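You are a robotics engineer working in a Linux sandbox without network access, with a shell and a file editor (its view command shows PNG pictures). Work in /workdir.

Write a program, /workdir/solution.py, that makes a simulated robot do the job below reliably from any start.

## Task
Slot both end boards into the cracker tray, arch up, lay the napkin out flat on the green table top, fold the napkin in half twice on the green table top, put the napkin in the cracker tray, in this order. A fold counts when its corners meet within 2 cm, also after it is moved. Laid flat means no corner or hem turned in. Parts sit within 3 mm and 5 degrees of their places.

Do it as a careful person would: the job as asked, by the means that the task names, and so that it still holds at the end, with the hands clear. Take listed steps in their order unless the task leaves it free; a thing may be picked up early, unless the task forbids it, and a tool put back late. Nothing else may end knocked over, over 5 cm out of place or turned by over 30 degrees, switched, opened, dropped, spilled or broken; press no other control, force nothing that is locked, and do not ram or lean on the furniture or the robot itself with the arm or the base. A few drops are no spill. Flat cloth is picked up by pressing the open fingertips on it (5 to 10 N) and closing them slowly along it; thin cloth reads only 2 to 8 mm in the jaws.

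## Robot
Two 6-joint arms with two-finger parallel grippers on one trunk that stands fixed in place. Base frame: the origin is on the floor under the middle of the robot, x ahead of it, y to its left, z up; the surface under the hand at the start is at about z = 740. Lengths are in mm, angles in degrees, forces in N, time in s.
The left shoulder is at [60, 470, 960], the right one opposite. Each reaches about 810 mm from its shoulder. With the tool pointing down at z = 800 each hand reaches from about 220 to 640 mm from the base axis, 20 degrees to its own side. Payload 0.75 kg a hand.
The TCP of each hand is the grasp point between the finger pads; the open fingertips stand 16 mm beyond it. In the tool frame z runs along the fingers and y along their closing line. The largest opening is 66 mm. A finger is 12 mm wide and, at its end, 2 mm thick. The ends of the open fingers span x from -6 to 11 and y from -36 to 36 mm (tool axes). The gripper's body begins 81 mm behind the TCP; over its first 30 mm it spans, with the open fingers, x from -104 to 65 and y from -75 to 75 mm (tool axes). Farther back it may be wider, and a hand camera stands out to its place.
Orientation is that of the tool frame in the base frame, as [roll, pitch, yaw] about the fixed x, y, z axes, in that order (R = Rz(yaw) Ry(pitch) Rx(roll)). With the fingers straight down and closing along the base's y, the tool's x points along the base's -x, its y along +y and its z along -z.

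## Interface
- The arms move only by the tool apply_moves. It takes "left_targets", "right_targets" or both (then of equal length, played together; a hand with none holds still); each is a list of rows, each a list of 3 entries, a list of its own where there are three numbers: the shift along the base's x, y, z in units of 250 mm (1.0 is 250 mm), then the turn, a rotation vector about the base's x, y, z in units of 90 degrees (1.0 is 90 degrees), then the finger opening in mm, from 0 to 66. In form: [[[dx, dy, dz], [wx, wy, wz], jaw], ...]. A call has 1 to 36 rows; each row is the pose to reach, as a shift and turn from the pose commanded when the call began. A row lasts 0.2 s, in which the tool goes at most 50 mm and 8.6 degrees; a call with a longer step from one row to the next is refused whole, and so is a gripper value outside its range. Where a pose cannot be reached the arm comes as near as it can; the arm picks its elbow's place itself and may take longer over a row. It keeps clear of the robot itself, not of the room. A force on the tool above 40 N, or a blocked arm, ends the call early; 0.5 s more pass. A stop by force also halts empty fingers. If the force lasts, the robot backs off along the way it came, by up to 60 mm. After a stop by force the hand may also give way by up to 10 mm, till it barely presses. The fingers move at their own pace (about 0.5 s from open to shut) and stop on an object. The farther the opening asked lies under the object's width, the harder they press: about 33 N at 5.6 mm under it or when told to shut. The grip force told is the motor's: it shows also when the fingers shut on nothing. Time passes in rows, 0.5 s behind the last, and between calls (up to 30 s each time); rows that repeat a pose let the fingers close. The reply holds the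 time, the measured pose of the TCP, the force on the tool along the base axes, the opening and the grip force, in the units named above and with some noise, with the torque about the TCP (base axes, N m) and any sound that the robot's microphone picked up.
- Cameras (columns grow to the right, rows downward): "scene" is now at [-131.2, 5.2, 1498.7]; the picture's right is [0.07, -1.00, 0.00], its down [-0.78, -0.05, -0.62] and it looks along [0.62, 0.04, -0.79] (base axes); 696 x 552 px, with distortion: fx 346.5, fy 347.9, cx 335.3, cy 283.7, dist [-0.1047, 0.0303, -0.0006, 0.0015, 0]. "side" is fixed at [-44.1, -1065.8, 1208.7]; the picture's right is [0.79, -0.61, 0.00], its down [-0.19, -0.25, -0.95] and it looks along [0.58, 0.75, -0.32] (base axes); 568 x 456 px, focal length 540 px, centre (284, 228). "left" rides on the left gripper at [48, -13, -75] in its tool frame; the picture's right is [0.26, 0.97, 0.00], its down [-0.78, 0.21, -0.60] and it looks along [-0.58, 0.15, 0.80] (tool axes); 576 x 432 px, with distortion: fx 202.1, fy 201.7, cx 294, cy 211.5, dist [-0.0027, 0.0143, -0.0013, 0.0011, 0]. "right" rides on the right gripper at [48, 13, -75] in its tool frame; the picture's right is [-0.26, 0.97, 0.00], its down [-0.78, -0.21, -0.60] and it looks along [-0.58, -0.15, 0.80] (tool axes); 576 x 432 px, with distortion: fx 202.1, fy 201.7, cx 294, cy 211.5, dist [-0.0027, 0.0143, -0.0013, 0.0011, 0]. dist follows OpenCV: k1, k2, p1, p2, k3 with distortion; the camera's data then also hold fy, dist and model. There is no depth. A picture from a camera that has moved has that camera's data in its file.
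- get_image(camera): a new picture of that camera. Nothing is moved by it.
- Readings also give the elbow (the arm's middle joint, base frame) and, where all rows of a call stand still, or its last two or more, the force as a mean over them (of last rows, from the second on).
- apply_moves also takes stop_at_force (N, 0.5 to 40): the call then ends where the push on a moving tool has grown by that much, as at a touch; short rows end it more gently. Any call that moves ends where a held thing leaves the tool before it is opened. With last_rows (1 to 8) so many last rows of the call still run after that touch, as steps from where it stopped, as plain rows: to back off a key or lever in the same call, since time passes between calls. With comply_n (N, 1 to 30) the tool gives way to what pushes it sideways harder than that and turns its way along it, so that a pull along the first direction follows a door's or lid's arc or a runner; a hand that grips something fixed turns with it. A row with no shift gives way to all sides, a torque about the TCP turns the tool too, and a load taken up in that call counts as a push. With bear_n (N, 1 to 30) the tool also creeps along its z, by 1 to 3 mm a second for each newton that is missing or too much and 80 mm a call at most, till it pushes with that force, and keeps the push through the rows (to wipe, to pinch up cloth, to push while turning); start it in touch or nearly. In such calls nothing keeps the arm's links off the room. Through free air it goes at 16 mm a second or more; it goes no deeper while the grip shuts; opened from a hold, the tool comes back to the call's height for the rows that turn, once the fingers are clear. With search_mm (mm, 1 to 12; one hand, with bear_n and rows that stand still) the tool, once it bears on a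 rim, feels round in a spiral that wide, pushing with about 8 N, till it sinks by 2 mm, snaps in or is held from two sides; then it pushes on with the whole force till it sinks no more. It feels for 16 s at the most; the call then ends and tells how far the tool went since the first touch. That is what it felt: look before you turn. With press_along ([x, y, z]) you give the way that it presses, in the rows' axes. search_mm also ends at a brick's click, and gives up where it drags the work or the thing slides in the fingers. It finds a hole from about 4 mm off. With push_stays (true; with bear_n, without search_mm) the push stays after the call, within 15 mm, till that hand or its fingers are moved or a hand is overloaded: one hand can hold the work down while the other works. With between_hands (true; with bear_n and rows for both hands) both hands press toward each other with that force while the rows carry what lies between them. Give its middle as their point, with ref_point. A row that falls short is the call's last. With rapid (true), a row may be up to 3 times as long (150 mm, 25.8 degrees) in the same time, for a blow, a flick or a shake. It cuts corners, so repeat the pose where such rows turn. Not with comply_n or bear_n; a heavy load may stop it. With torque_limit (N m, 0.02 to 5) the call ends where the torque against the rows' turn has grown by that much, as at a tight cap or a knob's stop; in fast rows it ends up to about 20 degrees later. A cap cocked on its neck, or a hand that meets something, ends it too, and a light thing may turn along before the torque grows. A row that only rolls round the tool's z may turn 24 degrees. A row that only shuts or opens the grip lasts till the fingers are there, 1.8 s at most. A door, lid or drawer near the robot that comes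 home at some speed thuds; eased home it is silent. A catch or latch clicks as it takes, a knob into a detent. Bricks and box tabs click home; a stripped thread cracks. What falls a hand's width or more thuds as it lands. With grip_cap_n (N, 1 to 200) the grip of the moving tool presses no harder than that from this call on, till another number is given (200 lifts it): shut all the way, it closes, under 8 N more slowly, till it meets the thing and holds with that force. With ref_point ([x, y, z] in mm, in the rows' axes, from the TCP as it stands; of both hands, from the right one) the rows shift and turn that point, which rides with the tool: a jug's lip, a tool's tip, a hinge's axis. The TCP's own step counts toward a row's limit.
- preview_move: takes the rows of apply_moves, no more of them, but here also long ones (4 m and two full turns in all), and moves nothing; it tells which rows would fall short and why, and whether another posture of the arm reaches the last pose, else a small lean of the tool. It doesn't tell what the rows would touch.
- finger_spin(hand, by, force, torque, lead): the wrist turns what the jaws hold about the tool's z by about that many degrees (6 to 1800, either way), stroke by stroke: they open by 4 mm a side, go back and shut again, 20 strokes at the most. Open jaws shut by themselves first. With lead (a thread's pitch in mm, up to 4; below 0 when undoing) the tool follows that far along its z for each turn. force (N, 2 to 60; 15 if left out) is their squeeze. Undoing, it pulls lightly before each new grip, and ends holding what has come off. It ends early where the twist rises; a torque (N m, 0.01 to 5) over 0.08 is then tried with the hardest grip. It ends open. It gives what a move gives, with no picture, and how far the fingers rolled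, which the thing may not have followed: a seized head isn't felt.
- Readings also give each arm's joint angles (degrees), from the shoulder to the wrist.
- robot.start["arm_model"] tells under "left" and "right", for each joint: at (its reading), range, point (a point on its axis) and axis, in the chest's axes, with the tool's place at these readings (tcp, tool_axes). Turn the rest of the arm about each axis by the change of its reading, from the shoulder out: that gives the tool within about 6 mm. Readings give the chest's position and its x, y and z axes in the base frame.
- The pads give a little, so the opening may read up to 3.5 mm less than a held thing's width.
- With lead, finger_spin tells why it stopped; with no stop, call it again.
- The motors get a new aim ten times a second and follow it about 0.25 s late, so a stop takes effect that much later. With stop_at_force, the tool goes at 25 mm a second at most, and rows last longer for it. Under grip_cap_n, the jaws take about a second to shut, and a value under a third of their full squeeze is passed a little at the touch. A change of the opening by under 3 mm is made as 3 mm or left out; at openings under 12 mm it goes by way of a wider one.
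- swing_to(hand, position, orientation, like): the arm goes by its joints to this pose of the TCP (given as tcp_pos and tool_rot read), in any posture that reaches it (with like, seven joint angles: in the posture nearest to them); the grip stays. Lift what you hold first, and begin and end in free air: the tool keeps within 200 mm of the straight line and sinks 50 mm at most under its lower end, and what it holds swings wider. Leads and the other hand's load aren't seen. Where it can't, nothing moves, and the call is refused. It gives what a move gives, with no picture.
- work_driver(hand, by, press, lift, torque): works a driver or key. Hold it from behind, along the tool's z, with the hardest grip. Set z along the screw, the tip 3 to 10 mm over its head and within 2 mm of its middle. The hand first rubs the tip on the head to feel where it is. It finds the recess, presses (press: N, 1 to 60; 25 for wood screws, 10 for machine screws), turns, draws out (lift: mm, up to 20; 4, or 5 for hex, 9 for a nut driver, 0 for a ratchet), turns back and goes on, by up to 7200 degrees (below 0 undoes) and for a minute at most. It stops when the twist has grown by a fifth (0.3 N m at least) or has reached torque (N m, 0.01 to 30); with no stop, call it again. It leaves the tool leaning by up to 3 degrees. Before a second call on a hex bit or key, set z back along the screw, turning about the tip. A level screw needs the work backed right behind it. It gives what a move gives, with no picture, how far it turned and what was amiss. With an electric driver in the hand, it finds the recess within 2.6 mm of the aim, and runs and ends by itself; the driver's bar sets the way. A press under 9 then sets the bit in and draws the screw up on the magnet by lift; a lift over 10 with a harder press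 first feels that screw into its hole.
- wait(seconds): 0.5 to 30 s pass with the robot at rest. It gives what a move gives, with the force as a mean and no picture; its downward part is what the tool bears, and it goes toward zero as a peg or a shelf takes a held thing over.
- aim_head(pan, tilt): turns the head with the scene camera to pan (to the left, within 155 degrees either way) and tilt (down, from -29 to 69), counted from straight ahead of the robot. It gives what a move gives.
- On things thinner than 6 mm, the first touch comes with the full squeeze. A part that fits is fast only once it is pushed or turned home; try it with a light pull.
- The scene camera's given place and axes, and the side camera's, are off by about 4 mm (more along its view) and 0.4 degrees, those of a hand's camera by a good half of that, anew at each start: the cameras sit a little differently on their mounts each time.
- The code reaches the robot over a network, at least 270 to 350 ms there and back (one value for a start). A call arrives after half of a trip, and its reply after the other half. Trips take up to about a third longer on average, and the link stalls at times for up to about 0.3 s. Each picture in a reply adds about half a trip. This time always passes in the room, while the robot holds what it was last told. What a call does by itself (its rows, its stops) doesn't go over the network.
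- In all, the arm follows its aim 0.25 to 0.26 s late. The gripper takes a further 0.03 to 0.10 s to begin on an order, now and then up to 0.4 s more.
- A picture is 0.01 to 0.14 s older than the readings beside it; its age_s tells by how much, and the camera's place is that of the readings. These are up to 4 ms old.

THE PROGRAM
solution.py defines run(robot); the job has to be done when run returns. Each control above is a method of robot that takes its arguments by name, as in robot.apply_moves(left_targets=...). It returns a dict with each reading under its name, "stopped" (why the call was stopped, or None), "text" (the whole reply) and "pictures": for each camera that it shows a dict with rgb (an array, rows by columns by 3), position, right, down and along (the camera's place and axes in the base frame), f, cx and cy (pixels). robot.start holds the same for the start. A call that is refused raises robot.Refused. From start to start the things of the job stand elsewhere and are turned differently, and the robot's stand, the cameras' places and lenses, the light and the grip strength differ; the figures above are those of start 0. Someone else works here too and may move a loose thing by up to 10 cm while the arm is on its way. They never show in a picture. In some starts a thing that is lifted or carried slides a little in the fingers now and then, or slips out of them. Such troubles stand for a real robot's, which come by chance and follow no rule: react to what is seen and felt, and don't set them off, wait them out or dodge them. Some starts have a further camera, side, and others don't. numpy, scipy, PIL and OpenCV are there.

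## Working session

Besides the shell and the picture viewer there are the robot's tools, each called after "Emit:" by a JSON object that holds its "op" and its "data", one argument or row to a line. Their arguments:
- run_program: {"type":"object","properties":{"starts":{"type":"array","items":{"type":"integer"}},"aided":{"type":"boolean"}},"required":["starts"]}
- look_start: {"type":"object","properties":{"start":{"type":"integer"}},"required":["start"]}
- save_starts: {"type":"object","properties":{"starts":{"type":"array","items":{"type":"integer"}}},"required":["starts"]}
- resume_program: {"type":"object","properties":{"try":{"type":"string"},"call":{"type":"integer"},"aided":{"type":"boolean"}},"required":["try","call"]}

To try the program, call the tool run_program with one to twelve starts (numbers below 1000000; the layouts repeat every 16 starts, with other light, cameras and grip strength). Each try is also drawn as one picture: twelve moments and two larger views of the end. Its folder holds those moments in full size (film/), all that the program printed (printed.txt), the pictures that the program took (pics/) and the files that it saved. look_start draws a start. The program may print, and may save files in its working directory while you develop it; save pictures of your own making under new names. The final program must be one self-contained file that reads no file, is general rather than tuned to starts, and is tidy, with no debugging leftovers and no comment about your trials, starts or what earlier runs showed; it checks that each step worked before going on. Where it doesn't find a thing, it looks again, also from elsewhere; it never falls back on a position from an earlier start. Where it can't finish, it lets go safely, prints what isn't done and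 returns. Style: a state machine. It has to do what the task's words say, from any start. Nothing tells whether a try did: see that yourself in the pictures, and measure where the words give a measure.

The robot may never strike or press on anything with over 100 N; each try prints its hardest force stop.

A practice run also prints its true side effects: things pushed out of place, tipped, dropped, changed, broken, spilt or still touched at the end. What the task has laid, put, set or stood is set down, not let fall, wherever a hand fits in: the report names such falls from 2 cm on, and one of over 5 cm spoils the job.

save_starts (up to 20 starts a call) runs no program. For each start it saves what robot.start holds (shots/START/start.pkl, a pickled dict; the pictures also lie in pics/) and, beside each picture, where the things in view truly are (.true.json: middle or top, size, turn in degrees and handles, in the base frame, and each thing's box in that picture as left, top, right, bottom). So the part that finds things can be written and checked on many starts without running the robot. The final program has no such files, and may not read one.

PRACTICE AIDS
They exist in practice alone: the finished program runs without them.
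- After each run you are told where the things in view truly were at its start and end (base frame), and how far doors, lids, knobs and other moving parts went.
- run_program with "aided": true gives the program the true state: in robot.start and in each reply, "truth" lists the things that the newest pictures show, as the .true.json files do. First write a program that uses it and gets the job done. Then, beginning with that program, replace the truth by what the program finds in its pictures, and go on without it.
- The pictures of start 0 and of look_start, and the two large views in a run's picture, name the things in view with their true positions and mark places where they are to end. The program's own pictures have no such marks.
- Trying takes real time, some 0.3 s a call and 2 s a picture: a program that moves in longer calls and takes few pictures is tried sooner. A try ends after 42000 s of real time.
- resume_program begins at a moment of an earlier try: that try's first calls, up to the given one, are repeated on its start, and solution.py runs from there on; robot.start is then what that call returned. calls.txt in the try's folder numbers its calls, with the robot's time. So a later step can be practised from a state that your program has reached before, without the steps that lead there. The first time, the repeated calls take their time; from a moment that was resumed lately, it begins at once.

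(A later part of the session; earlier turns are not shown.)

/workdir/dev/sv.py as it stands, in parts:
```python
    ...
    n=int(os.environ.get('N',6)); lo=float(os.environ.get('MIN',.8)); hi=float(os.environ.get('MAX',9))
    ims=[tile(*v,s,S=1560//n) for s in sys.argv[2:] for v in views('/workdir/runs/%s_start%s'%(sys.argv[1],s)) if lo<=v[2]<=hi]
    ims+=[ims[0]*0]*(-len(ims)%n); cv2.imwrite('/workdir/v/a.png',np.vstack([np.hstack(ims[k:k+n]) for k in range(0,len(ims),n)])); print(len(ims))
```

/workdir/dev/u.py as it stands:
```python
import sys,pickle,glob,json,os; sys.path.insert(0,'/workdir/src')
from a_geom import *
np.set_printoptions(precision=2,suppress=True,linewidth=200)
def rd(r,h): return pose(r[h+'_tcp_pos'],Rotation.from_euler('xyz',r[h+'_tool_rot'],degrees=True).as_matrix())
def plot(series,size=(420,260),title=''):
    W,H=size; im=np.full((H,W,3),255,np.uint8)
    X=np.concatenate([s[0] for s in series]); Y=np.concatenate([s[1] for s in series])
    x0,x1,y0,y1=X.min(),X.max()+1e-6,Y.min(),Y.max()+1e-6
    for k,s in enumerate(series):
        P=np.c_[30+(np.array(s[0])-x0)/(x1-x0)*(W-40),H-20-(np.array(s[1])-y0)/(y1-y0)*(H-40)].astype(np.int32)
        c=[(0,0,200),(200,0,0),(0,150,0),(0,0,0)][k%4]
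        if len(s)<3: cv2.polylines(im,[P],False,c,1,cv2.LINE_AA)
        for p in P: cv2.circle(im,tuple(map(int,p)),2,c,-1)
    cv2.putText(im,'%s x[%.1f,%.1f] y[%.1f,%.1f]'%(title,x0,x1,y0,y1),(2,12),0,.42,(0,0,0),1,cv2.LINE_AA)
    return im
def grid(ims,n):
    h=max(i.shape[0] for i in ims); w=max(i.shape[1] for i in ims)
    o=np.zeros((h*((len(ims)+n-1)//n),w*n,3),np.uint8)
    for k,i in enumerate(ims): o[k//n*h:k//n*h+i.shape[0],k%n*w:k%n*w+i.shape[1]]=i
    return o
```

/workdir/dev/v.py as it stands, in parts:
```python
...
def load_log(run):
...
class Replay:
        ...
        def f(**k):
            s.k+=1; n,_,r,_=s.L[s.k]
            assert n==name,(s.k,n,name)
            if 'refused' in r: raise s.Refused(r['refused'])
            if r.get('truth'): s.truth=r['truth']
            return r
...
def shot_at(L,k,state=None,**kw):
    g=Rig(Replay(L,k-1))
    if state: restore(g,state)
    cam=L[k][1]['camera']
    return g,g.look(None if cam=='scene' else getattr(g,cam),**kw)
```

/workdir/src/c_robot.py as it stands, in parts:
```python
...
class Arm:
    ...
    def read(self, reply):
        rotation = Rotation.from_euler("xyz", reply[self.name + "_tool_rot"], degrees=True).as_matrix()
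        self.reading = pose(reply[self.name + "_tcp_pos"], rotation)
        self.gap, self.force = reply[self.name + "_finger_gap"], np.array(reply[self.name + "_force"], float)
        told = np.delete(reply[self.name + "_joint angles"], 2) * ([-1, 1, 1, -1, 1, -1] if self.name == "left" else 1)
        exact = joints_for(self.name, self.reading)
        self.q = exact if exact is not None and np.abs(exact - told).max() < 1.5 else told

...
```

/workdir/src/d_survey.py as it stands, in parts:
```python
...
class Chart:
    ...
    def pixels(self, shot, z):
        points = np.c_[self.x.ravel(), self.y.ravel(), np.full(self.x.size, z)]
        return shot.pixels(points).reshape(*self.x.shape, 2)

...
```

Emit:
{"op": "run_program", "data": {
  "starts": [32,33,35,36,38,39,40,41,42,43,45,47],
  "aided": true
}}

```text
start 32: the program ran to its end; ended at 444 s after 182 calls; force stops 1, the hardest at 40 N; side effects: none; picture: runs/061_start32/film.png
truly, at the start (base frame, mm): cracker tray middle [418.0, -350.0, 761.0], turned -8.0 degrees; end board middle [612.0, -293.0, 775.0], turned -100.0 degrees; end board middle [655.0, -301.0, 775.0], turned -100.0 degrees; napkin middle [425.0, 376.0, 759.0], its own corners [[376.0, 390.0, 740.0], [350.0, 308.0, 741.0], [526.0, 376.0, 741.0], [437.0, 501.0, 741.0]], 28% lying open; green table top top [595.0, 40.0, 740.0], turned -90.0 degrees; cracker tray top [418.0, -350.0, 748.0], turned -8.0 degrees; pineapple pulp bundle middle [365.0, -740.0, 763.0], turned -90.0 degrees; small saucer middle [365.0, -740.0, 748.0], turned -90.0 degrees; juice glass middle [345.0, -855.0, 765.0], turned -90.0 degrees; wooden piston middle [400.0, -635.0, 763.0], turned -90.0 degrees; perforated sleeve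 middle [535.0, -665.0, 775.0], turned -90.0 degrees; juice pan middle [519.0, -815.0, 753.0], turned -90.0 degrees; press frame middle [472.0, -1040.0, 858.0], turned -90.0 degrees
truly, at the end (base frame, mm): cracker tray middle [415.0, -349.0, 761.0], turned -9.0 degrees; end board middle [397.0, -463.0, 777.0], turned -9.0 degrees; end board middle [431.0, -233.0, 777.0], turned -9.0 degrees; napkin middle [413.0, -363.0, 761.0], its own corners [[491.0, -451.0, 761.0], [483.0, -440.0, 749.0], [489.0, -451.0, 757.0], [471.0, -441.0, 757.0]], 20% lying open; green table top top [595.0, 40.0, 740.0], turned -90.0 degrees; cracker tray top [415.0, -349.0, 748.0], turned -9.0 degrees; wooden piston middle [400.0, -635.0, 763.0], turned -90.0 degrees; pineapple pulp bundle middle [365.0, -740.0, 763.0], turned -90.0 degrees; small saucer middle [365.0, -740.0, 748.0], turned -90.0 degrees; perforated sleeve middle [535.0, -665.0, 775.0], turned -90.0 degrees
bbdhmmhhFaTi 4 ,-451,17) (471,-441,17) top 43 open 0.20 d [ 4 14 15 18 21 23]
calls 182 sim 444 real 2862

start 33: the program ran to its end; ended at 201 s after 119 calls; force stops 0; side effects: none; picture: runs/061_start33/film.png
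truly, at the start (base frame, mm): cracker tray middle [449.0, -191.0, 761.0], turned -166.0 degrees; end board middle [701.0, -272.0, 775.0], turned -118.0 degrees; end board middle [740.0, -292.0, 775.0], turned -118.0 degrees; napkin middle [422.0, 370.0, 758.0], its own corners [[381.0, 408.0, 741.0], [324.0, 338.0, 741.0], [523.0, 322.0, 741.0], [490.0, 478.0, 741.0]], 28% lying open; green table top top [645.0, 40.0, 740.0], turned -90.0 degrees; cracker tray top [449.0, -191.0, 748.0], turned -166.0 degrees; pineapple pulp bundle middle [415.0, -740.0, 763.0], turned -90.0 degrees; small saucer middle [415.0, -740.0, 748.0], turned -90.0 degrees; juice glass middle [395.0, -855.0, 765.0], turned -90.0 degrees; wooden piston middle [450.0, -635.0, 763.0], turned -90.0 degrees; perforated sleeve middle [585.0, -665.0, 775.0], turned -90.0 degrees; juice pan middle [569.0, -815.0, 753.0], turned -90.0 degrees
truly, at the end (base frame, mm): cracker tray middle [449.0, -190.0, 761.0], turned -166.0 degrees; end board middle [422.0, -78.0, 777.0], turned -166.0 degrees; end board middle [720.0, -286.0, 763.0], turned -114.0 degrees; napkin middle [422.0, 370.0, 758.0], its own corners [[381.0, 408.0, 741.0], [324.0, 338.0, 741.0], [523.0, 322.0, 741.0], [490.0, 478.0, 741.0]], 28% lying open; green table top top [645.0, 40.0, 740.0], turned -90.0 degrees; cracker tray top [449.0, -190.0, 748.0], turned -166.0 degrees; wooden piston middle [450.0, -635.0, 763.0], turned -90.0 degrees; pineapple pulp bundle middle [415.0, -740.0, 763.0], turned -90.0 degrees; small saucer middle [415.0, -740.0, 748.0], turned -90.0 degrees
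fetch_board: the board slipped from the fingers
fetch_board: the rack is not to be seen
fetch_board: the rack is not to be seen
fetch_board: the rack is not to be seen
fetch_board: the rack is not to be seen
fetch_board: the rack is not to be seen
fetch_board: the rack is not to be seen
bb?b?b?b?b?b?b?bg 0 22,1) (490,478,1) top 59 open 0.28 d [ 90 130 159 166 200 217]
calls 119 sim 200 real 657

start 35: the program ran to its end; ended at 872 s after 321 calls; force stops 0; side effects: none; picture: runs/061_start35/film.png
truly, at the start (base frame, mm): cracker tray middle [424.0, -257.0, 761.0], turned -95.0 degrees; end board middle [646.0, -157.0, 775.0], turned -86.0 degrees; end board middle [690.0, -154.0, 775.0], turned -86.0 degrees; napkin middle [503.0, 403.0, 756.0], its own corners [[456.0, 439.0, 740.0], [428.0, 330.0, 741.0], [617.0, 362.0, 741.0], [582.0, 530.0, 741.0]], 32% lying open; green table top top [595.0, 90.0, 740.0], turned -90.0 degrees; cracker tray top [424.0, -257.0, 748.0], turned -95.0 degrees; pineapple pulp bundle middle [365.0, -690.0, 763.0], turned -90.0 degrees; small saucer middle [365.0, -690.0, 748.0], turned -90.0 degrees; juice glass middle [345.0, -805.0, 765.0], turned -90.0 degrees; wooden piston middle [400.0, -585.0, 763.0], turned -90.0 degrees; perforated sleeve middle [535.0, -615.0, 775.0], turned -90.0 degrees; juice pan middle [519.0, -765.0, 753.0], turned -90.0 degrees; press frame middle [472.0, -990.0, 858.0], turned -90.0 degrees
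truly, at the end (base frame, mm): cracker tray middle [423.0, -256.0, 761.0], turned -95.0 degrees; end board middle [307.0, -245.0, 777.0], turned -95.0 degrees; end board middle [539.0, -265.0, 777.0], turned -95.0 degrees; napkin middle [430.0, -228.0, 767.0], its own corners [[501.0, -334.0, 783.0], [499.0, -347.0, 761.0], [496.0, -347.0, 749.0], [363.0, -100.0, 757.0]], 24% lying open; green table top top [595.0, 90.0, 740.0], turned -90.0 degrees; cracker tray top [423.0, -256.0, 748.0], turned -95.0 degrees; wooden piston middle [400.0, -585.0, 763.0], turned -90.0 degrees; pineapple pulp bundle middle [365.0, -690.0, 763.0], turned -90.0 degrees; small saucer middle [365.0, -690.0, 748.0], turned -90.0 degrees; perforated sleeve middle [535.0, -615.0, 775.0], turned -90.0 degrees; juice glass middle [345.0, -805.0, 765.0], turned -90.0 degrees
hang: the napkin slipped from the fingers
hang: the napkin cannot be lifted
bbdhmhhhmh!hh!hddhmmhmFaaTi 4 ,9) (363,-100,17) top 65 open 0.24 d [ 12  26  37 273 281 282]
calls 321 sim 872 real 6709

start 36: the program ran to its end; ended at 726 s after 258 calls; force stops 0; side effects: none; picture: runs/061_start36/film.png
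truly, at the start (base frame, mm): cracker tray middle [351.0, -256.0, 761.0], turned -86.0 degrees; end board middle [565.0, -134.0, 775.0], turned -111.0 degrees; end board middle [606.0, -149.0, 775.0], turned -111.0 degrees; napkin middle [397.0, 352.0, 759.0], its own corners [[378.0, 427.0, 741.0], [302.0, 354.0, 741.0], [480.0, 277.0, 741.0], [510.0, 408.0, 741.0]], 26% lying open; green table top top [545.0, 90.0, 740.0], turned -90.0 degrees; cracker tray top [351.0, -256.0, 748.0], turned -86.0 degrees; pineapple pulp bundle middle [315.0, -690.0, 763.0], turned -90.0 degrees; small saucer middle [315.0, -690.0, 748.0], turned -90.0 degrees; wooden piston middle [350.0, -585.0, 763.0], turned -90.0 degrees; perforated sleeve middle [485.0, -615.0, 775.0], turned -90.0 degrees; juice glass middle [295.0, -805.0, 765.0], turned -90.0 degrees; juice pan middle [469.0, -765.0, 753.0], turned -90.0 degrees; press frame middle [422.0, -990.0, 858.0], turned -90.0 degrees
truly, at the end (base frame, mm): cracker tray middle [349.0, -254.0, 761.0], turned -87.0 degrees; end board middle [233.0, -260.0, 777.0], turned -87.0 degrees; end board middle [465.0, -248.0, 777.0], turned -87.0 degrees; napkin middle [433.0, 70.0, 747.0], its own corners [[567.0, 247.0, 745.0], [429.0, -40.0, 742.0], [315.0, -13.0, 741.0], [269.0, 159.0, 758.0]], 60% lying open; green table top top [545.0, 90.0, 740.0], turned -90.0 degrees; cracker tray top [349.0, -254.0, 748.0], turned -87.0 degrees; wooden piston middle [350.0, -585.0, 763.0], turned -90.0 degrees; pineapple pulp bundle middle [315.0, -690.0, 763.0], turned -90.0 degrees; small saucer middle [315.0, -690.0, 748.0], turned -90.0 degrees; perforated sleeve middle [485.0, -615.0, 775.0], turned -90.0 degrees; juice glass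 middle [295.0, -805.0, 765.0], turned -90.0 degrees
hang: the napkin slipped from the fingers
hang: the napkin slipped from the fingers
bbdhhhhhh!hhh!dh$ 1 3,1) (269,159,18) top 29 open 0.60 d [117 179 256 311 318 362]
calls 258 sim 725 real 6566

start 38: the program ran to its end; ended at 791 s after 308 calls; force stops 0; side effects: none; picture: runs/061_start38/film.png
truly, at the start (base frame, mm): cracker tray middle [352.0, -332.0, 761.0], turned -84.0 degrees; end board middle [595.0, -253.0, 775.0], turned -81.0 degrees; end board middle [638.0, -246.0, 775.0], turned -81.0 degrees; napkin middle [344.0, 309.0, 760.0], its own corners [[311.0, 363.0, 741.0], [246.0, 282.0, 742.0], [453.0, 275.0, 741.0], [368.0, 401.0, 743.0]], 25% lying open; green table top top [545.0, 90.0, 740.0], turned -90.0 degrees; cracker tray top [352.0, -332.0, 748.0], turned -84.0 degrees; pineapple pulp bundle middle [315.0, -690.0, 763.0], turned -90.0 degrees; small saucer middle [315.0, -690.0, 748.0], turned -90.0 degrees; juice glass middle [295.0, -805.0, 765.0], turned -90.0 degrees; leaflet middle [694.0, 172.0, 873.0], turned -100.0 degrees; wooden piston middle [350.0, -585.0, 763.0], turned -90.0 degrees; perforated sleeve middle [485.0, -615.0, 775.0], turned -90.0 degrees; juice pan middle [469.0, -765.0, 753.0], turned -90.0 degrees; press frame middle [422.0, -990.0, 858.0], turned -90.0 degrees
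truly, at the end (base frame, mm): cracker tray middle [352.0, -331.0, 761.0], turned -85.0 degrees; end board middle [236.0, -342.0, 777.0], turned -85.0 degrees; end board middle [468.0, -320.0, 777.0], turned -85.0 degrees; napkin middle [395.0, 47.0, 743.0], its own corners [[536.0, -141.0, 742.0], [570.0, 159.0, 743.0], [292.0, 238.0, 751.0], [278.0, -96.0, 741.0]], 81% lying open; green table top top [545.0, 90.0, 740.0], turned -90.0 degrees; cracker tray top [352.0, -331.0, 748.0], turned -85.0 degrees; wooden piston middle [350.0, -585.0, 763.0], turned -90.0 degrees; pineapple pulp bundle middle [315.0, -690.0, 763.0], turned -90.0 degrees; small saucer middle [315.0, -690.0, 748.0], turned -90.0 degrees; perforated sleeve middle [485.0, -615.0, 775.0], turned -90.0 degrees; juice glass middle [295.0, -805.0, 765.0], turned -90.0 degrees
hang: the fingers did not get hold of the napkin
hang: the hands fell short with the napkin
bbdh!hhmhmmh!hmmmhmmhhh$ 1 8,11) (278,-96,1) top 18 open 0.81 d [262 289 302 334 388 451]
calls 308 sim 790 real 6066

start 39: the program ran to its end; ended at 628 s after 234 calls; force stops 0; side effects: none; picture: runs/061_start39/film.png
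truly, at the start (base frame, mm): cracker tray middle [462.0, -347.0, 761.0], turned 92.0 degrees; end board middle [663.0, -233.0, 775.0], turned -81.0 degrees; end board middle [706.0, -226.0, 775.0], turned -81.0 degrees; napkin middle [449.0, 323.0, 758.0], its own corners [[412.0, 355.0, 741.0], [344.0, 309.0, 742.0], [527.0, 256.0, 741.0], [544.0, 413.0, 741.0]], 28% lying open; green table top top [645.0, 40.0, 740.0], turned -90.0 degrees; cracker tray top [462.0, -347.0, 748.0], turned 92.0 degrees; pineapple pulp bundle middle [415.0, -740.0, 763.0], turned -90.0 degrees; small saucer middle [415.0, -740.0, 748.0], turned -90.0 degrees; juice glass middle [395.0, -855.0, 765.0], turned -90.0 degrees; wooden piston middle [450.0, -635.0, 763.0], turned -90.0 degrees; perforated sleeve middle [585.0, -665.0, 775.0], turned -90.0 degrees; juice pan middle [569.0, -815.0, 753.0], turned -90.0 degrees
truly, at the end (base frame, mm): cracker tray middle [461.0, -346.0, 761.0], turned 92.0 degrees; end board middle [345.0, -349.0, 777.0], turned -88.0 degrees; end board middle [578.0, -340.0, 777.0], turned -88.0 degrees; napkin middle [359.0, 14.0, 753.0], its own corners [[384.0, 36.0, 740.0], [326.0, -26.0, 740.0], [383.0, 148.0, 743.0], [370.0, 158.0, 741.0]], 19% lying open; green table top top [645.0, 40.0, 740.0], turned -90.0 degrees; cracker tray top [461.0, -346.0, 748.0], turned 92.0 degrees; wooden piston middle [450.0, -635.0, 763.0], turned -90.0 degrees; pineapple pulp bundle middle [415.0, -740.0, 763.0], turned -90.0 degrees; small saucer middle [415.0, -740.0, 748.0], turned -90.0 degrees
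The napkin does not lie neatly folded; laying it out again.
hang: there is no room to lay the napkin out
hang: the napkin slipped from the fingers
hang: a pose is out of the left arm's reach
bbdhhmFhh!hh!h!h$ 1 48,3) (370,158,1) top 44 open 0.19 d [ 17  85 112 123 183 189]
calls 234 sim 628 real 6279

start 40: the program ran to its end; ended at 757 s after 284 calls; force stops 0; side effects: none; picture: runs/061_start40/film.png
truly, at the start (base frame, mm): cracker tray middle [374.0, -252.0, 761.0], turned -87.0 degrees; end board middle [619.0, -223.0, 775.0], turned -91.0 degrees; end board middle [663.0, -223.0, 775.0], turned -91.0 degrees; napkin middle [383.0, 425.0, 758.0], its own corners [[342.0, 457.0, 741.0], [292.0, 379.0, 748.0], [485.0, 420.0, 741.0], [444.0, 556.0, 741.0]], 27% lying open; green table top top [545.0, 90.0, 740.0], turned -90.0 degrees; cracker tray top [374.0, -252.0, 748.0], turned -87.0 degrees; pineapple pulp bundle middle [315.0, -690.0, 763.0], turned -90.0 degrees; small saucer middle [315.0, -690.0, 748.0], turned -90.0 degrees; juice glass middle [295.0, -805.0, 765.0], turned -90.0 degrees; wooden piston middle [350.0, -585.0, 763.0], turned -90.0 degrees; perforated sleeve middle [485.0, -615.0, 775.0], turned -90.0 degrees; juice pan middle [469.0, -765.0, 753.0], turned -90.0 degrees; leaflet middle [739.0, 182.0, 873.0], turned -85.0 degrees; press frame middle [422.0, -990.0, 858.0], turned -90.0 degrees
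truly, at the end (base frame, mm): cracker tray middle [374.0, -249.0, 761.0], turned -87.0 degrees; end board middle [258.0, -256.0, 777.0], turned -87.0 degrees; end board middle [490.0, -243.0, 777.0], turned -87.0 degrees; napkin middle [332.0, 61.0, 747.0], its own corners [[429.0, 143.0, 741.0], [414.0, 154.0, 741.0], [399.0, 124.0, 752.0], [357.0, 134.0, 743.0]], 25% lying open; green table top top [545.0, 90.0, 740.0], turned -90.0 degrees; cracker tray top [374.0, -249.0, 748.0], turned -87.0 degrees; wooden piston middle [350.0, -585.0, 763.0], turned -90.0 degrees; pineapple pulp bundle middle [315.0, -690.0, 763.0], turned -90.0 degrees; small saucer middle [315.0, -690.0, 748.0], turned -90.0 degrees; perforated sleeve middle [485.0, -615.0, 775.0], turned -90.0 degrees; juice glass middle [295.0, -805.0, 765.0], turned -90.0 degrees
The napkin does not lie neatly folded; laying it out again.
The napkin does not lie neatly folded; laying it out again.
bbdhhhFhhhmmmhmmFh$ 1 399,124,12) (357,134,3) top 38 open 0.25 d [19 35 37 44 60 73]
calls 284 sim 756 real 6367

start 41: the program ran to its end; ended at 565 s after 234 calls; force stops 0; side effects: none; picture: runs/061_start41/film.png
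truly, at the start (base frame, mm): cracker tray middle [362.0, -301.0, 761.0], turned -89.0 degrees; end board middle [583.0, -216.0, 775.0], turned -77.0 degrees; end board middle [626.0, -206.0, 775.0], turned -77.0 degrees; napkin middle [403.0, 327.0, 756.0], its own corners [[345.0, 357.0, 740.0], [303.0, 263.0, 741.0], [500.0, 318.0, 741.0], [441.0, 462.0, 741.0]], 33% lying open; green table top top [545.0, 40.0, 740.0], turned -90.0 degrees; cracker tray top [362.0, -301.0, 748.0], turned -89.0 degrees; pineapple pulp bundle middle [315.0, -740.0, 763.0], turned -90.0 degrees; small saucer middle [315.0, -740.0, 748.0], turned -90.0 degrees; wooden piston middle [350.0, -635.0, 763.0], turned -90.0 degrees; juice glass middle [295.0, -855.0, 765.0], turned -90.0 degrees; perforated sleeve middle [485.0, -665.0, 775.0], turned -90.0 degrees; juice pan middle [469.0, -815.0, 753.0], turned -90.0 degrees; press frame middle [422.0, -1040.0, 858.0], turned -90.0 degrees
truly, at the end (base frame, mm): cracker tray middle [361.0, -299.0, 761.0], turned -89.0 degrees; end board middle [244.0, -300.0, 777.0], turned -89.0 degrees; end board middle [476.0, -297.0, 777.0], turned -89.0 degrees; napkin middle [372.0, -290.0, 753.0], its own corners [[433.0, -377.0, 766.0], [421.0, -373.0, 751.0], [424.0, -387.0, 760.0], [432.0, -361.0, 759.0]], 26% lying open; green table top top [545.0, 40.0, 740.0], turned -90.0 degrees; cracker tray top [361.0, -299.0, 748.0], turned -89.0 degrees; wooden piston middle [350.0, -635.0, 763.0], turned -90.0 degrees; pineapple pulp bundle middle [315.0, -740.0, 763.0], turned -90.0 degrees; perforated sleeve middle [485.0, -665.0, 775.0], turned -90.0 degrees; small saucer middle [315.0, -740.0, 748.0], turned -90.0 degrees
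seat_board: the board did not go into its slot
bb?dhmmmhmmmhFaTi 4 ,-387,20) (432,-361,19) top 34 open 0.26 d [15 17 17 18 20 27]
calls 234 sim 564 real 3711

start 42: the program ran to its end; ended at 100 s after 46 calls; force stops 0; side effects: none; picture: runs/061_start42/film.png
truly, at the start (base frame, mm): cracker tray middle [358.0, -330.0, 761.0], turned -94.0 degrees; end board middle [549.0, -142.0, 775.0], turned -101.0 degrees; end board middle [592.0, -151.0, 775.0], turned -101.0 degrees; napkin middle [368.0, 307.0, 759.0], its own corners [[337.0, 347.0, 741.0], [260.0, 296.0, 741.0], [458.0, 227.0, 741.0], [481.0, 399.0, 762.0]], 30% lying open; green table top top [545.0, 40.0, 740.0], turned -90.0 degrees; cracker tray top [358.0, -330.0, 748.0], turned -94.0 degrees; pineapple pulp bundle middle [315.0, -740.0, 763.0], turned -90.0 degrees; small saucer middle [315.0, -740.0, 748.0], turned -90.0 degrees; wooden piston middle [350.0, -635.0, 763.0], turned -90.0 degrees; perforated sleeve middle [485.0, -665.0, 775.0], turned -90.0 degrees; juice glass middle [295.0, -855.0, 765.0], turned -90.0 degrees; juice pan middle [469.0, -815.0, 753.0], turned -90.0 degrees; leaflet middle [734.0, 78.0, 873.0], turned -91.0 degrees; board rack middle [570.0, -146.0, 749.0], turned -101.0 degrees; press frame middle [422.0, -1040.0, 858.0], turned -90.0 degrees
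truly, at the end (base frame, mm): cracker tray middle [358.0, -330.0, 761.0], turned -94.0 degrees; end board middle [549.0, -142.0, 775.0], turned -101.0 degrees; end board middle [592.0, -151.0, 775.0], turned -101.0 degrees; napkin middle [368.0, 307.0, 759.0], its own corners [[337.0, 347.0, 741.0], [260.0, 296.0, 741.0], [458.0, 227.0, 741.0], [481.0, 399.0, 762.0]], 30% lying open; green table top top [545.0, 40.0, 740.0], turned -90.0 degrees; cracker tray top [358.0, -330.0, 748.0], turned -94.0 degrees; wooden piston middle [350.0, -635.0, 763.0], turned -90.0 degrees; pineapple pulp bundle middle [315.0, -740.0, 763.0], turned -90.0 degrees; perforated sleeve middle [485.0, -665.0, 775.0], turned -90.0 degrees; small saucer middle [315.0, -740.0, 748.0], turned -90.0 degrees
orient: the views of the tray do not agree
orient: the views of the tray do not agree
orient: the views of the tray do not agree
g 0 7,1) (481,399,22) top 57 open 0.30 d [ 92 155 170 175 210 245]
calls 46 sim 99 real 303

start 43: the program ran to its end; ended at 468 s after 194 calls; force stops 0; side effects: none; picture: runs/061_start43/film.png
truly, at the start (base frame, mm): cracker tray middle [401.0, -270.0, 761.0], turned -93.0 degrees; end board middle [621.0, -233.0, 775.0], turned -120.0 degrees; end board middle [659.0, -255.0, 775.0], turned -120.0 degrees; napkin middle [452.0, 397.0, 756.0], its own corners [[399.0, 450.0, 740.0], [339.0, 370.0, 744.0], [544.0, 354.0, 741.0], [484.0, 511.0, 741.0]], 33% lying open; green table top top [595.0, 90.0, 740.0], turned -90.0 degrees; cracker tray top [401.0, -270.0, 748.0], turned -93.0 degrees; pineapple pulp bundle middle [365.0, -690.0, 763.0], turned -90.0 degrees; small saucer middle [365.0, -690.0, 748.0],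 turned -90.0 degrees; juice glass middle [345.0, -805.0, 765.0], turned -90.0 degrees; wooden piston middle [400.0, -585.0, 763.0], turned -90.0 degrees; perforated sleeve middle [535.0, -615.0, 775.0], turned -90.0 degrees; juice pan middle [519.0, -765.0, 753.0], turned -90.0 degrees; press frame middle [472.0, -990.0, 858.0], turned -90.0 degrees
truly, at the end (base frame, mm): cracker tray middle [401.0, -269.0, 761.0], turned -93.0 degrees; end board middle [285.0, -262.0, 777.0], turned -93.0 degrees; end board middle [518.0, -274.0, 777.0], turned -93.0 degrees; napkin middle [417.0, -264.0, 751.0], its own corners [[476.0, -362.0, 757.0], [472.0, -360.0, 749.0], [474.0, -358.0, 749.0], [477.0, -358.0, 751.0]], 25% lying open; green table top top [595.0, 90.0, 740.0], turned -90.0 degrees; cracker tray top [401.0, -269.0, 748.0], turned -93.0 degrees; wooden piston middle [400.0, -585.0, 763.0], turned -90.0 degrees; pineapple pulp bundle middle [365.0, -690.0, 763.0], turned -90.0 degrees; small saucer middle [365.0, -690.0, 748.0], turned -90.0 degrees; perforated sleeve middle [535.0, -615.0, 775.0], turned -90.0 degrees; juice glass middle [345.0, -805.0, 765.0], turned -90.0 degrees
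bbdhmmhmmhFaTi 4 9) (474,-358,9) (477,-358,11) top 31 open 0.25 d [3 4 6 7 9 9]
calls 194 sim 468 real 2997

start 45: the program ran to its end; ended at 634 s after 253 calls; force stops 1, the hardest at 40 N; side effects: none; picture: runs/061_start45/film.png
truly, at the start (base frame, mm): cracker tray middle [363.0, -240.0, 761.0], turned -93.0 degrees; end board middle [573.0, -130.0, 775.0], turned -118.0 degrees; end board middle [612.0, -151.0, 775.0], turned -118.0 degrees; napkin middle [368.0, 427.0, 761.0], its own corners [[323.0, 471.0, 741.0], [273.0, 386.0, 748.0], [477.0, 423.0, 741.0], [433.0, 533.0, 741.0]], 24% lying open; green table top top [545.0, 90.0, 740.0], turned -90.0 degrees; cracker tray top [363.0, -240.0, 748.0], turned -93.0 degrees; board rack middle [593.0, -140.0, 749.0], turned -118.0 degrees
truly, at the end (base frame, mm): cracker tray middle [363.0, -238.0, 761.0], turned -94.0 degrees; end board middle [247.0, -231.0, 777.0], turned -94.0 degrees; end board middle [479.0, -245.0, 777.0], turned -94.0 degrees; napkin middle [383.0, -197.0, 768.0], its own corners [[430.0, -334.0, 763.0], [351.0, -112.0, 752.0], [436.0, -323.0, 760.0], [430.0, -325.0, 750.0]], 24% lying open; green table top top [545.0, 90.0, 740.0], turned -90.0 degrees; cracker tray top [363.0, -238.0, 748.0], turned -94.0 degrees; wooden piston middle [350.0, -585.0, 763.0], turned -90.0 degrees; pineapple pulp bundle middle [315.0, -690.0, 763.0], turned -90.0 degrees; small saucer middle [315.0, -690.0, 748.0], turned -90.0 degrees; perforated sleeve middle [485.0, -615.0, 775.0], turned -90.0 degrees; juice glass middle [295.0, -805.0, 765.0], turned -90.0 degrees
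hang: the fingers did not get hold of the napkin
bbdhmmhmmh!hhmmFaTi 4 20) (430,-325,10) top 84 open 0.24 d [ 12  13  16 227 228 236]
calls 253 sim 634 real 4199

start 47: the program ran to its end; ended at 730 s after 256 calls; force stops 0; side effects: none; picture: runs/061_start47/film.png
truly, at the start (base frame, mm): cracker tray middle [360.0, -174.0, 761.0], turned -93.0 degrees; end board middle [586.0, -141.0, 775.0], turned -76.0 degrees; end board middle [629.0, -130.0, 775.0], turned -76.0 degrees; napkin middle [421.0, 405.0, 757.0], its own corners [[385.0, 453.0, 741.0], [315.0, 373.0, 741.0], [524.0, 367.0, 741.0], [532.0, 509.0, 745.0]], 30% lying open; green table top top [545.0, 90.0, 740.0], turned -90.0 degrees; cracker tray top [360.0, -174.0, 748.0], turned -93.0 degrees; pineapple pulp bundle middle [315.0, -690.0, 763.0], turned -90.0 degrees; small saucer middle [315.0, -690.0, 748.0], turned -90.0 degrees; wooden piston middle [350.0, -585.0, 763.0], turned -90.0 degrees; perforated sleeve middle [485.0, -615.0, 775.0], turned -90.0 degrees; juice glass middle [295.0, -805.0, 765.0], turned -90.0 degrees; juice pan middle [469.0, -765.0, 753.0], turned -90.0 degrees; press frame middle [422.0, -990.0, 858.0], turned -90.0 degrees; leaflet middle [789.0, 90.0, 873.0], turned -90.0 degrees
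truly, at the end (base frame, mm): cracker tray middle [360.0, -173.0, 761.0], turned -93.0 degrees; end board middle [244.0, -166.0, 777.0], turned 87.0 degrees; end board middle [476.0, -178.0, 777.0], turned -93.0 degrees; napkin middle [433.0, 129.0, 747.0], its own corners [[577.0, 285.0, 741.0], [578.0, 24.0, 741.0], [437.0, 33.0, 762.0], [353.0, 261.0, 742.0]], 61% lying open; green table top top [545.0, 90.0, 740.0], turned -90.0 degrees; cracker tray top [360.0, -173.0, 748.0], turned -93.0 degrees; wooden piston middle [350.0, -585.0, 763.0], turned -90.0 degrees; pineapple pulp bundle middle [315.0, -690.0, 763.0], turned -90.0 degrees; small saucer middle [315.0, -690.0, 748.0], turned -90.0 degrees; perforated sleeve middle [485.0, -615.0, 775.0], turned -90.0 degrees; juice glass middle [295.0, -805.0, 765.0], turned -90.0 degrees
The napkin does not lie neatly folded; laying it out again.
bbdhhmhmmhmhmmhFhh$ 1 3,22) (353,261,2) top 34 open 0.61 d [143 225 244 261 289 327]
calls 256 sim 729 real 6304
```

```bash
cd /workdir
for s in 32 35 39 40 41 43 45 47; do echo "--- $s"; awk '/===== fold/{p=1} /===== spread/{p=0} p' runs/061_start$s/dev.txt | grep -v "=====\|stopped" | sed 's/F \[[^]]*\]//g; s/ top [0-9]* open/ o/; s/ fl [-0-9.]*//g; s/\[[0-9]* t[0-9]* r[0-9]*\] //' | grep "take\|pinch\|VIEW\|released\|lay" | cut -c1-200 | head -9; done
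```

```text
--- 32
lay end [300. 110.] line 90 travel [-1.  0.] run 225
take l [434. 206.] yaw -91 lean 5 r [ 428. -109.] yaw -91 lean 0
pinch l tip [444. 200. 743.]  gap 4.4 r tip [ 435. -105.  743.]  gap 2.2 (288,227,1) (280,-121,2) (581,-131,7) (592,215,1) o 0.90 d [301 304 346 348 459 463]
released (453,286,1) (455,-60,1) (455,-62,6) (455,284,2) o 0.52 d [  3   5 344 346 346 348]
released (452,-68,7) (449,-66,1) (449,-69,6) (433,-57,3) o 0.26 d [ 3  6  7 18 20 22]
VIEW (452,-68,7) (449,-66,1) (449,-69,6) (433,-57,3) o 0.26 d [ 3  6  7 18 20 22] stowed False near 248.0
VIEW (383,-106,7) (383,-103,1) (381,-105,6) (375,-87,3) o 0.26 d [ 2  6  7 18 19 21] stowed False near 248.0
pinch r tip [380. -79. 742.]  gap 3.0 (381,-102,17) (381,-97,1) (380,-98,15) (378,-79,13) o 0.23 d [ 5 14 17 19 22 24]
released (491,-451,21) (483,-440,9) (489,-451,17) (471,-441,17) o 0.20 d [ 4 14 15 18 21 23]
--- 35
lay end [310. 134.] line 90 travel [-1.  0.] run 225
take l [429. 222.] yaw -88 lean 5 r [442. -97.] yaw -88 lean 10
pinch l tip [437. 217. 740.]  gap 2.4 r tip [448. -89. 743.]  gap 8.6 (279,240,10) (582,249,1) (592,-99,1) (290,-102,3) o 0.89 d [302 303 342 348 457 461]
released (457,312,1) (458,317,1) (462,-30,1) (453,-32,2) o 0.50 d [  5   9 342 344 347 349]
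released (462,-21,15) (462,-27,7) (460,-30,1) (453,-31,1) o 0.26 d [ 7  7 10 12 17 19]
VIEW (462,-21,15) (462,-27,7) (460,-30,1) (453,-31,1) o 0.26 d [ 7  7 10 12 17 19] stowed False near 250.0
VIEW (432,-46,15) (430,-52,7) (427,-54,1) (420,-51,1) o 0.26 d [ 7  8 10 12 17 19] stowed False near 250.0
VIEW (425,-50,15) (422,-56,7) (419,-57,1) (412,-54,1) o 0.26 d [ 7  8 10 12 17 20] stowed False near 250.0
pinch r tip [425. -41. 742.]  gap 6.4 (424,-40,29) (421,-46,3) (421,-48,1) (423,-44,1) o 0.24 d [ 3  3  4 27 28 29]
--- 39
lay end [360. 122.] line 80 travel [-1.   0.2] run 225
take l [483. 181.] yaw -91 lean 5 r [ 478. -132.] yaw -91 lean 0
pinch l tip [487. 180. 742.]  gap 2.0 r tip [ 487. -128.  746.]  gap 2.0 (638,205,1) (334,194,2) (339,-147,1) (632,-132,1) o 0.90 d [293 304 337 341 442 462]
released (545,266,1) (540,260,1) (478,-76,2) (481,-69,2) o 0.50 d [  8   8 334 341 342 349]
released (459,-92,4) (478,-74,6) (476,-80,1) (476,-75,2) o 0.27 d [ 5  5  8 21 24 26]
VIEW (459,-92,4) (478,-74,6) (476,-80,1) (476,-75,2) o 0.27 d [ 5  5  8 21 24 26] stowed False near 296.0
--- 40
lay end [370. 146.] line 90 travel [-1.  0.] run 225
take l [449. 221.] yaw -91 lean 5 r [444. -82.] yaw -91 lean 5
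pinch l tip [453. 219. 742.]  gap 5.4 r tip [453. -76. 742.]  gap 2.4 (595,249,1) (295,241,1) (304,-103,1) (601,-98,3) o 0.90 d [297 300 344 347 457 457]
released (520,317,2) (516,316,1) (512,-29,4) (520,-29,8) o 0.50 d [  4   9 345 345 346 346]
released (494,-54,1) (515,-31,4) (510,-33,1) (517,-34,3) o 0.27 d [ 4  6  7 26 31 31]
VIEW (494,-54,1) (515,-31,4) (510,-33,1) (517,-34,3) o 0.27 d [ 4  6  7 26 31 31] stowed False near 228.0
lay end [360. 146.] line 90 travel [-1.  0.] run 225
take l [401. 239.] yaw -86 lean 10 r [421. -72.] yaw -86 lean 0
pinch l tip [409. 236. 743.]  gap 2.0 r tip [426. -67. 741.]  gap 7.5 (273,-99,1) (556,-58,1) (551,270,10) (266,233,0) o 0.89 d [286 288 328 332 411 462]
--- 41
lay end [280.  98.] line 90 travel [-1.  0.] run 225
take l [410. 197.] yaw -88 lean 10 r [ 423. -112.] yaw -88 lean 0
pinch l tip [418. 191. 741.]  gap 3.1 r tip [ 427. -106.  744.]  gap 8.1 (268,222,1) (268,-125,2) (568,-130,8) (574,213,1) o 0.90 d [300 306 343 347 456 463]
released (437,276,1) (435,-68,1) (426,-76,8) (443,266,2) o 0.50 d [ 12  14 334 342 344 352]
released (428,-84,3) (412,-95,1) (400,-103,8) (414,-75,2) o 0.27 d [16 17 20 20 32 34]
VIEW (428,-84,3) (412,-95,1) (400,-103,8) (414,-75,2) o 0.27 d [16 17 20 20 32 34] stowed False near 220.0
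VIEW (368,-107,4) (351,-106,1) (337,-107,7) (363,-91,3) o 0.27 d [15 17 17 19 31 31] stowed False near 220.0
pinch r tip [ 354. -101.  743.]  gap 1.6 (358,-97,4) (358,-103,1) (353,-93,1) (356,-82,8) o 0.26 d [ 7  7 11 13 16 22]
released (433,-377,26) (421,-373,11) (424,-387,20) (432,-361,19) o 0.26 d [15 17 17 18 20 27]
--- 43
lay end [310. 122.] line 90 travel [-1.  0.] run 225
take l [432. 210.] yaw -90 lean 5 r [ 430. -103.] yaw -90 lean 0
pinch l tip [441. 206. 741.]  gap 2.1 r tip [438. -97. 741.]  gap 2.1 (290,233,1) (290,-115,1) (572,-126,1) (595,218,1) o 0.88 d [282 305 345 348 452 457]
released (467,300,1) (463,-47,1) (461,-50,1) (469,295,3) o 0.49 d [  4   6 342 345 347 350]
released (477,-37,3) (463,-46,1) (461,-50,1) (468,-35,3) o 0.27 d [ 4  9 12 17 17 21]
VIEW (477,-37,3) (463,-46,1) (461,-50,1) (468,-35,3) o 0.27 d [ 4  9 12 17 17 21] stowed False near 242.0
VIEW (397,-80,3) (393,-76,1) (389,-78,1) (404,-72,3) o 0.26 d [ 4  6  8 11 12 16] stowed False near 242.0
pinch r tip [389. -61. 740.]  gap 3.4 (394,-67,8) (396,-65,0) (395,-65,1) (394,-63,1) o 0.25 d [1 2 3 7 8 8]
released (476,-362,17) (472,-360,9) (474,-358,9) (477,-358,11) o 0.25 d [3 4 6 7 9 9]
--- 45
lay end [280. 146.] line 90 travel [-1.  0.] run 225
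take l [393. 247.] yaw -88 lean 5 r [401. -66.] yaw -88 lean 0
pinch l tip [405. 241. 744.]  gap 3.6 r tip [408. -61. 743.]  gap 2.2 (266,280,1) (277,-52,1) (562,-73,1) (556,272,1) o 0.87 d [286 290 332 345 428 461]
released (413,342,1) (419,10,3) (438,-11,1) (424,331,2) o 0.49 d [ 16  28 321 332 342 354]
released (423,-28,1) (416,8,1) (432,-16,1) (418,-25,1) o 0.26 d [ 6 15 17 29 33 37]
VIEW (423,-28,1) (416,8,1) (432,-16,1) (418,-25,1) o 0.26 d [ 6 15 17 29 33 37] stowed False near 218.0
VIEW (360,-49,1) (381,-16,1) (380,-45,1) (363,-45,1) o 0.27 d [ 5 17 20 29 34 39] stowed False near 218.0
pinch r tip [364. -41. 742.]  gap 2.2 (368,-43,9) (385,-11,2) (369,-40,8) (368,-36,5) o 0.25 d [ 3  5  8 30 34 37]
released (430,-334,23) (351,-112,12) (436,-323,20) (430,-325,10) o 0.24 d [ 12  13  16 227 228 236]
--- 47
lay end [290. 218.] line 90 travel [-1.  0.] run 225
take l [485. 298.] yaw -100 lean 0 r [428.  -6.] yaw -88 lean 10
pinch l tip [491. 295. 745.]  gap 6.2 r tip [434.   1. 743.]  gap 6.2 (342,347,1) (636,272,1) (563,-65,1) (268,11,1) o 0.90 d [303 305 344 345 451 468]
released (438,387,1) (441,370,1) (417,30,1) (420,47,1) o 0.49 d [ 17  17 324 340 341 358]
released (434,54,2) (415,50,5) (408,21,1) (414,41,1) o 0.28 d [10 20 21 24 30 42]
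VIEW (434,54,2) (415,50,5) (408,21,1) (414,41,1) o 0.28 d [10 20 21 24 30 42] stowed False near 228.0
```

```bash
cd /workdir/dev; cat > fv.py <<'EOF'
# top-down views of the napkin at the views that follow a given state: fv.py RUN state starts...
from v import *
import sys
run,state=sys.argv[1:3]; ims=[]; W=int(os.environ.get('W',150)); PX=int(os.environ.get('PX',370))
for s in sys.argv[3:]:
    L=load_log('%s_start%s'%(run,s)); t=open('/workdir/runs/%s_start%s/dev.txt'%(run,s)).read().split('\n'); on=False; n=0
    st=sorted(glob.glob('/workdir/runs/%s_start%s/state_*.pkl'%(run,s)),key=lambda f:int(f[:-4].split('_')[-1]))[-1]
    for l in t:
        if '===== '+state in l: on=True
        if on and ' VIEW (' in l:
            on=False; k=int(l[1:l.index(' ')]); C=np.array([[float(x) for x in m.split(',')] for m in re.findall(r'\(([-\d,]+)\)',l)])
            g,sh=shot_at(L,k,st); m=np.array([x for x in L[k][2]['truth'] if x['name']=='napkin'][0]['centre'][:2])
            u,v=np.meshgrid(np.linspace(W,-W,PX),np.linspace(W,-W,PX),indexing='ij')
            P=np.c_[(m[0]+u).ravel(),(m[1]+v).ravel(),np.full(u.size,743.)]
            im=cv2.remap(sh.rgb,*sh.pixels(P).reshape(PX,PX,2).astype(np.float32).transpose(2,0,1),cv2.INTER_CUBIC)[:,:,::-1].clip(0,255).astype(np.uint8).copy()
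            for c in C: cv2.circle(im,(int((W-c[1]+m[1])/2/W*PX),int((W-c[0]+m[0])/2/W*PX)),3,(0,0,255),1)
            cv2.putText(im,'%s@%d'%(s,k),(3,14),0,.5,(255,255,255)); ims.append(im); n+=1
            if n>=int(os.environ.get('N',1)): break
R=1500//PX; ims+=[ims[0]*0]*(-len(ims)%R)
cv2.imwrite('/workdir/v/a.png',np.vstack([np.hstack(ims[k:k+R]) for k in range(0,len(ims),R)]))
EOF
python3 fv.py 061 fold 32 35 39 40 41 43 45 47
```

```text
(no output)
```

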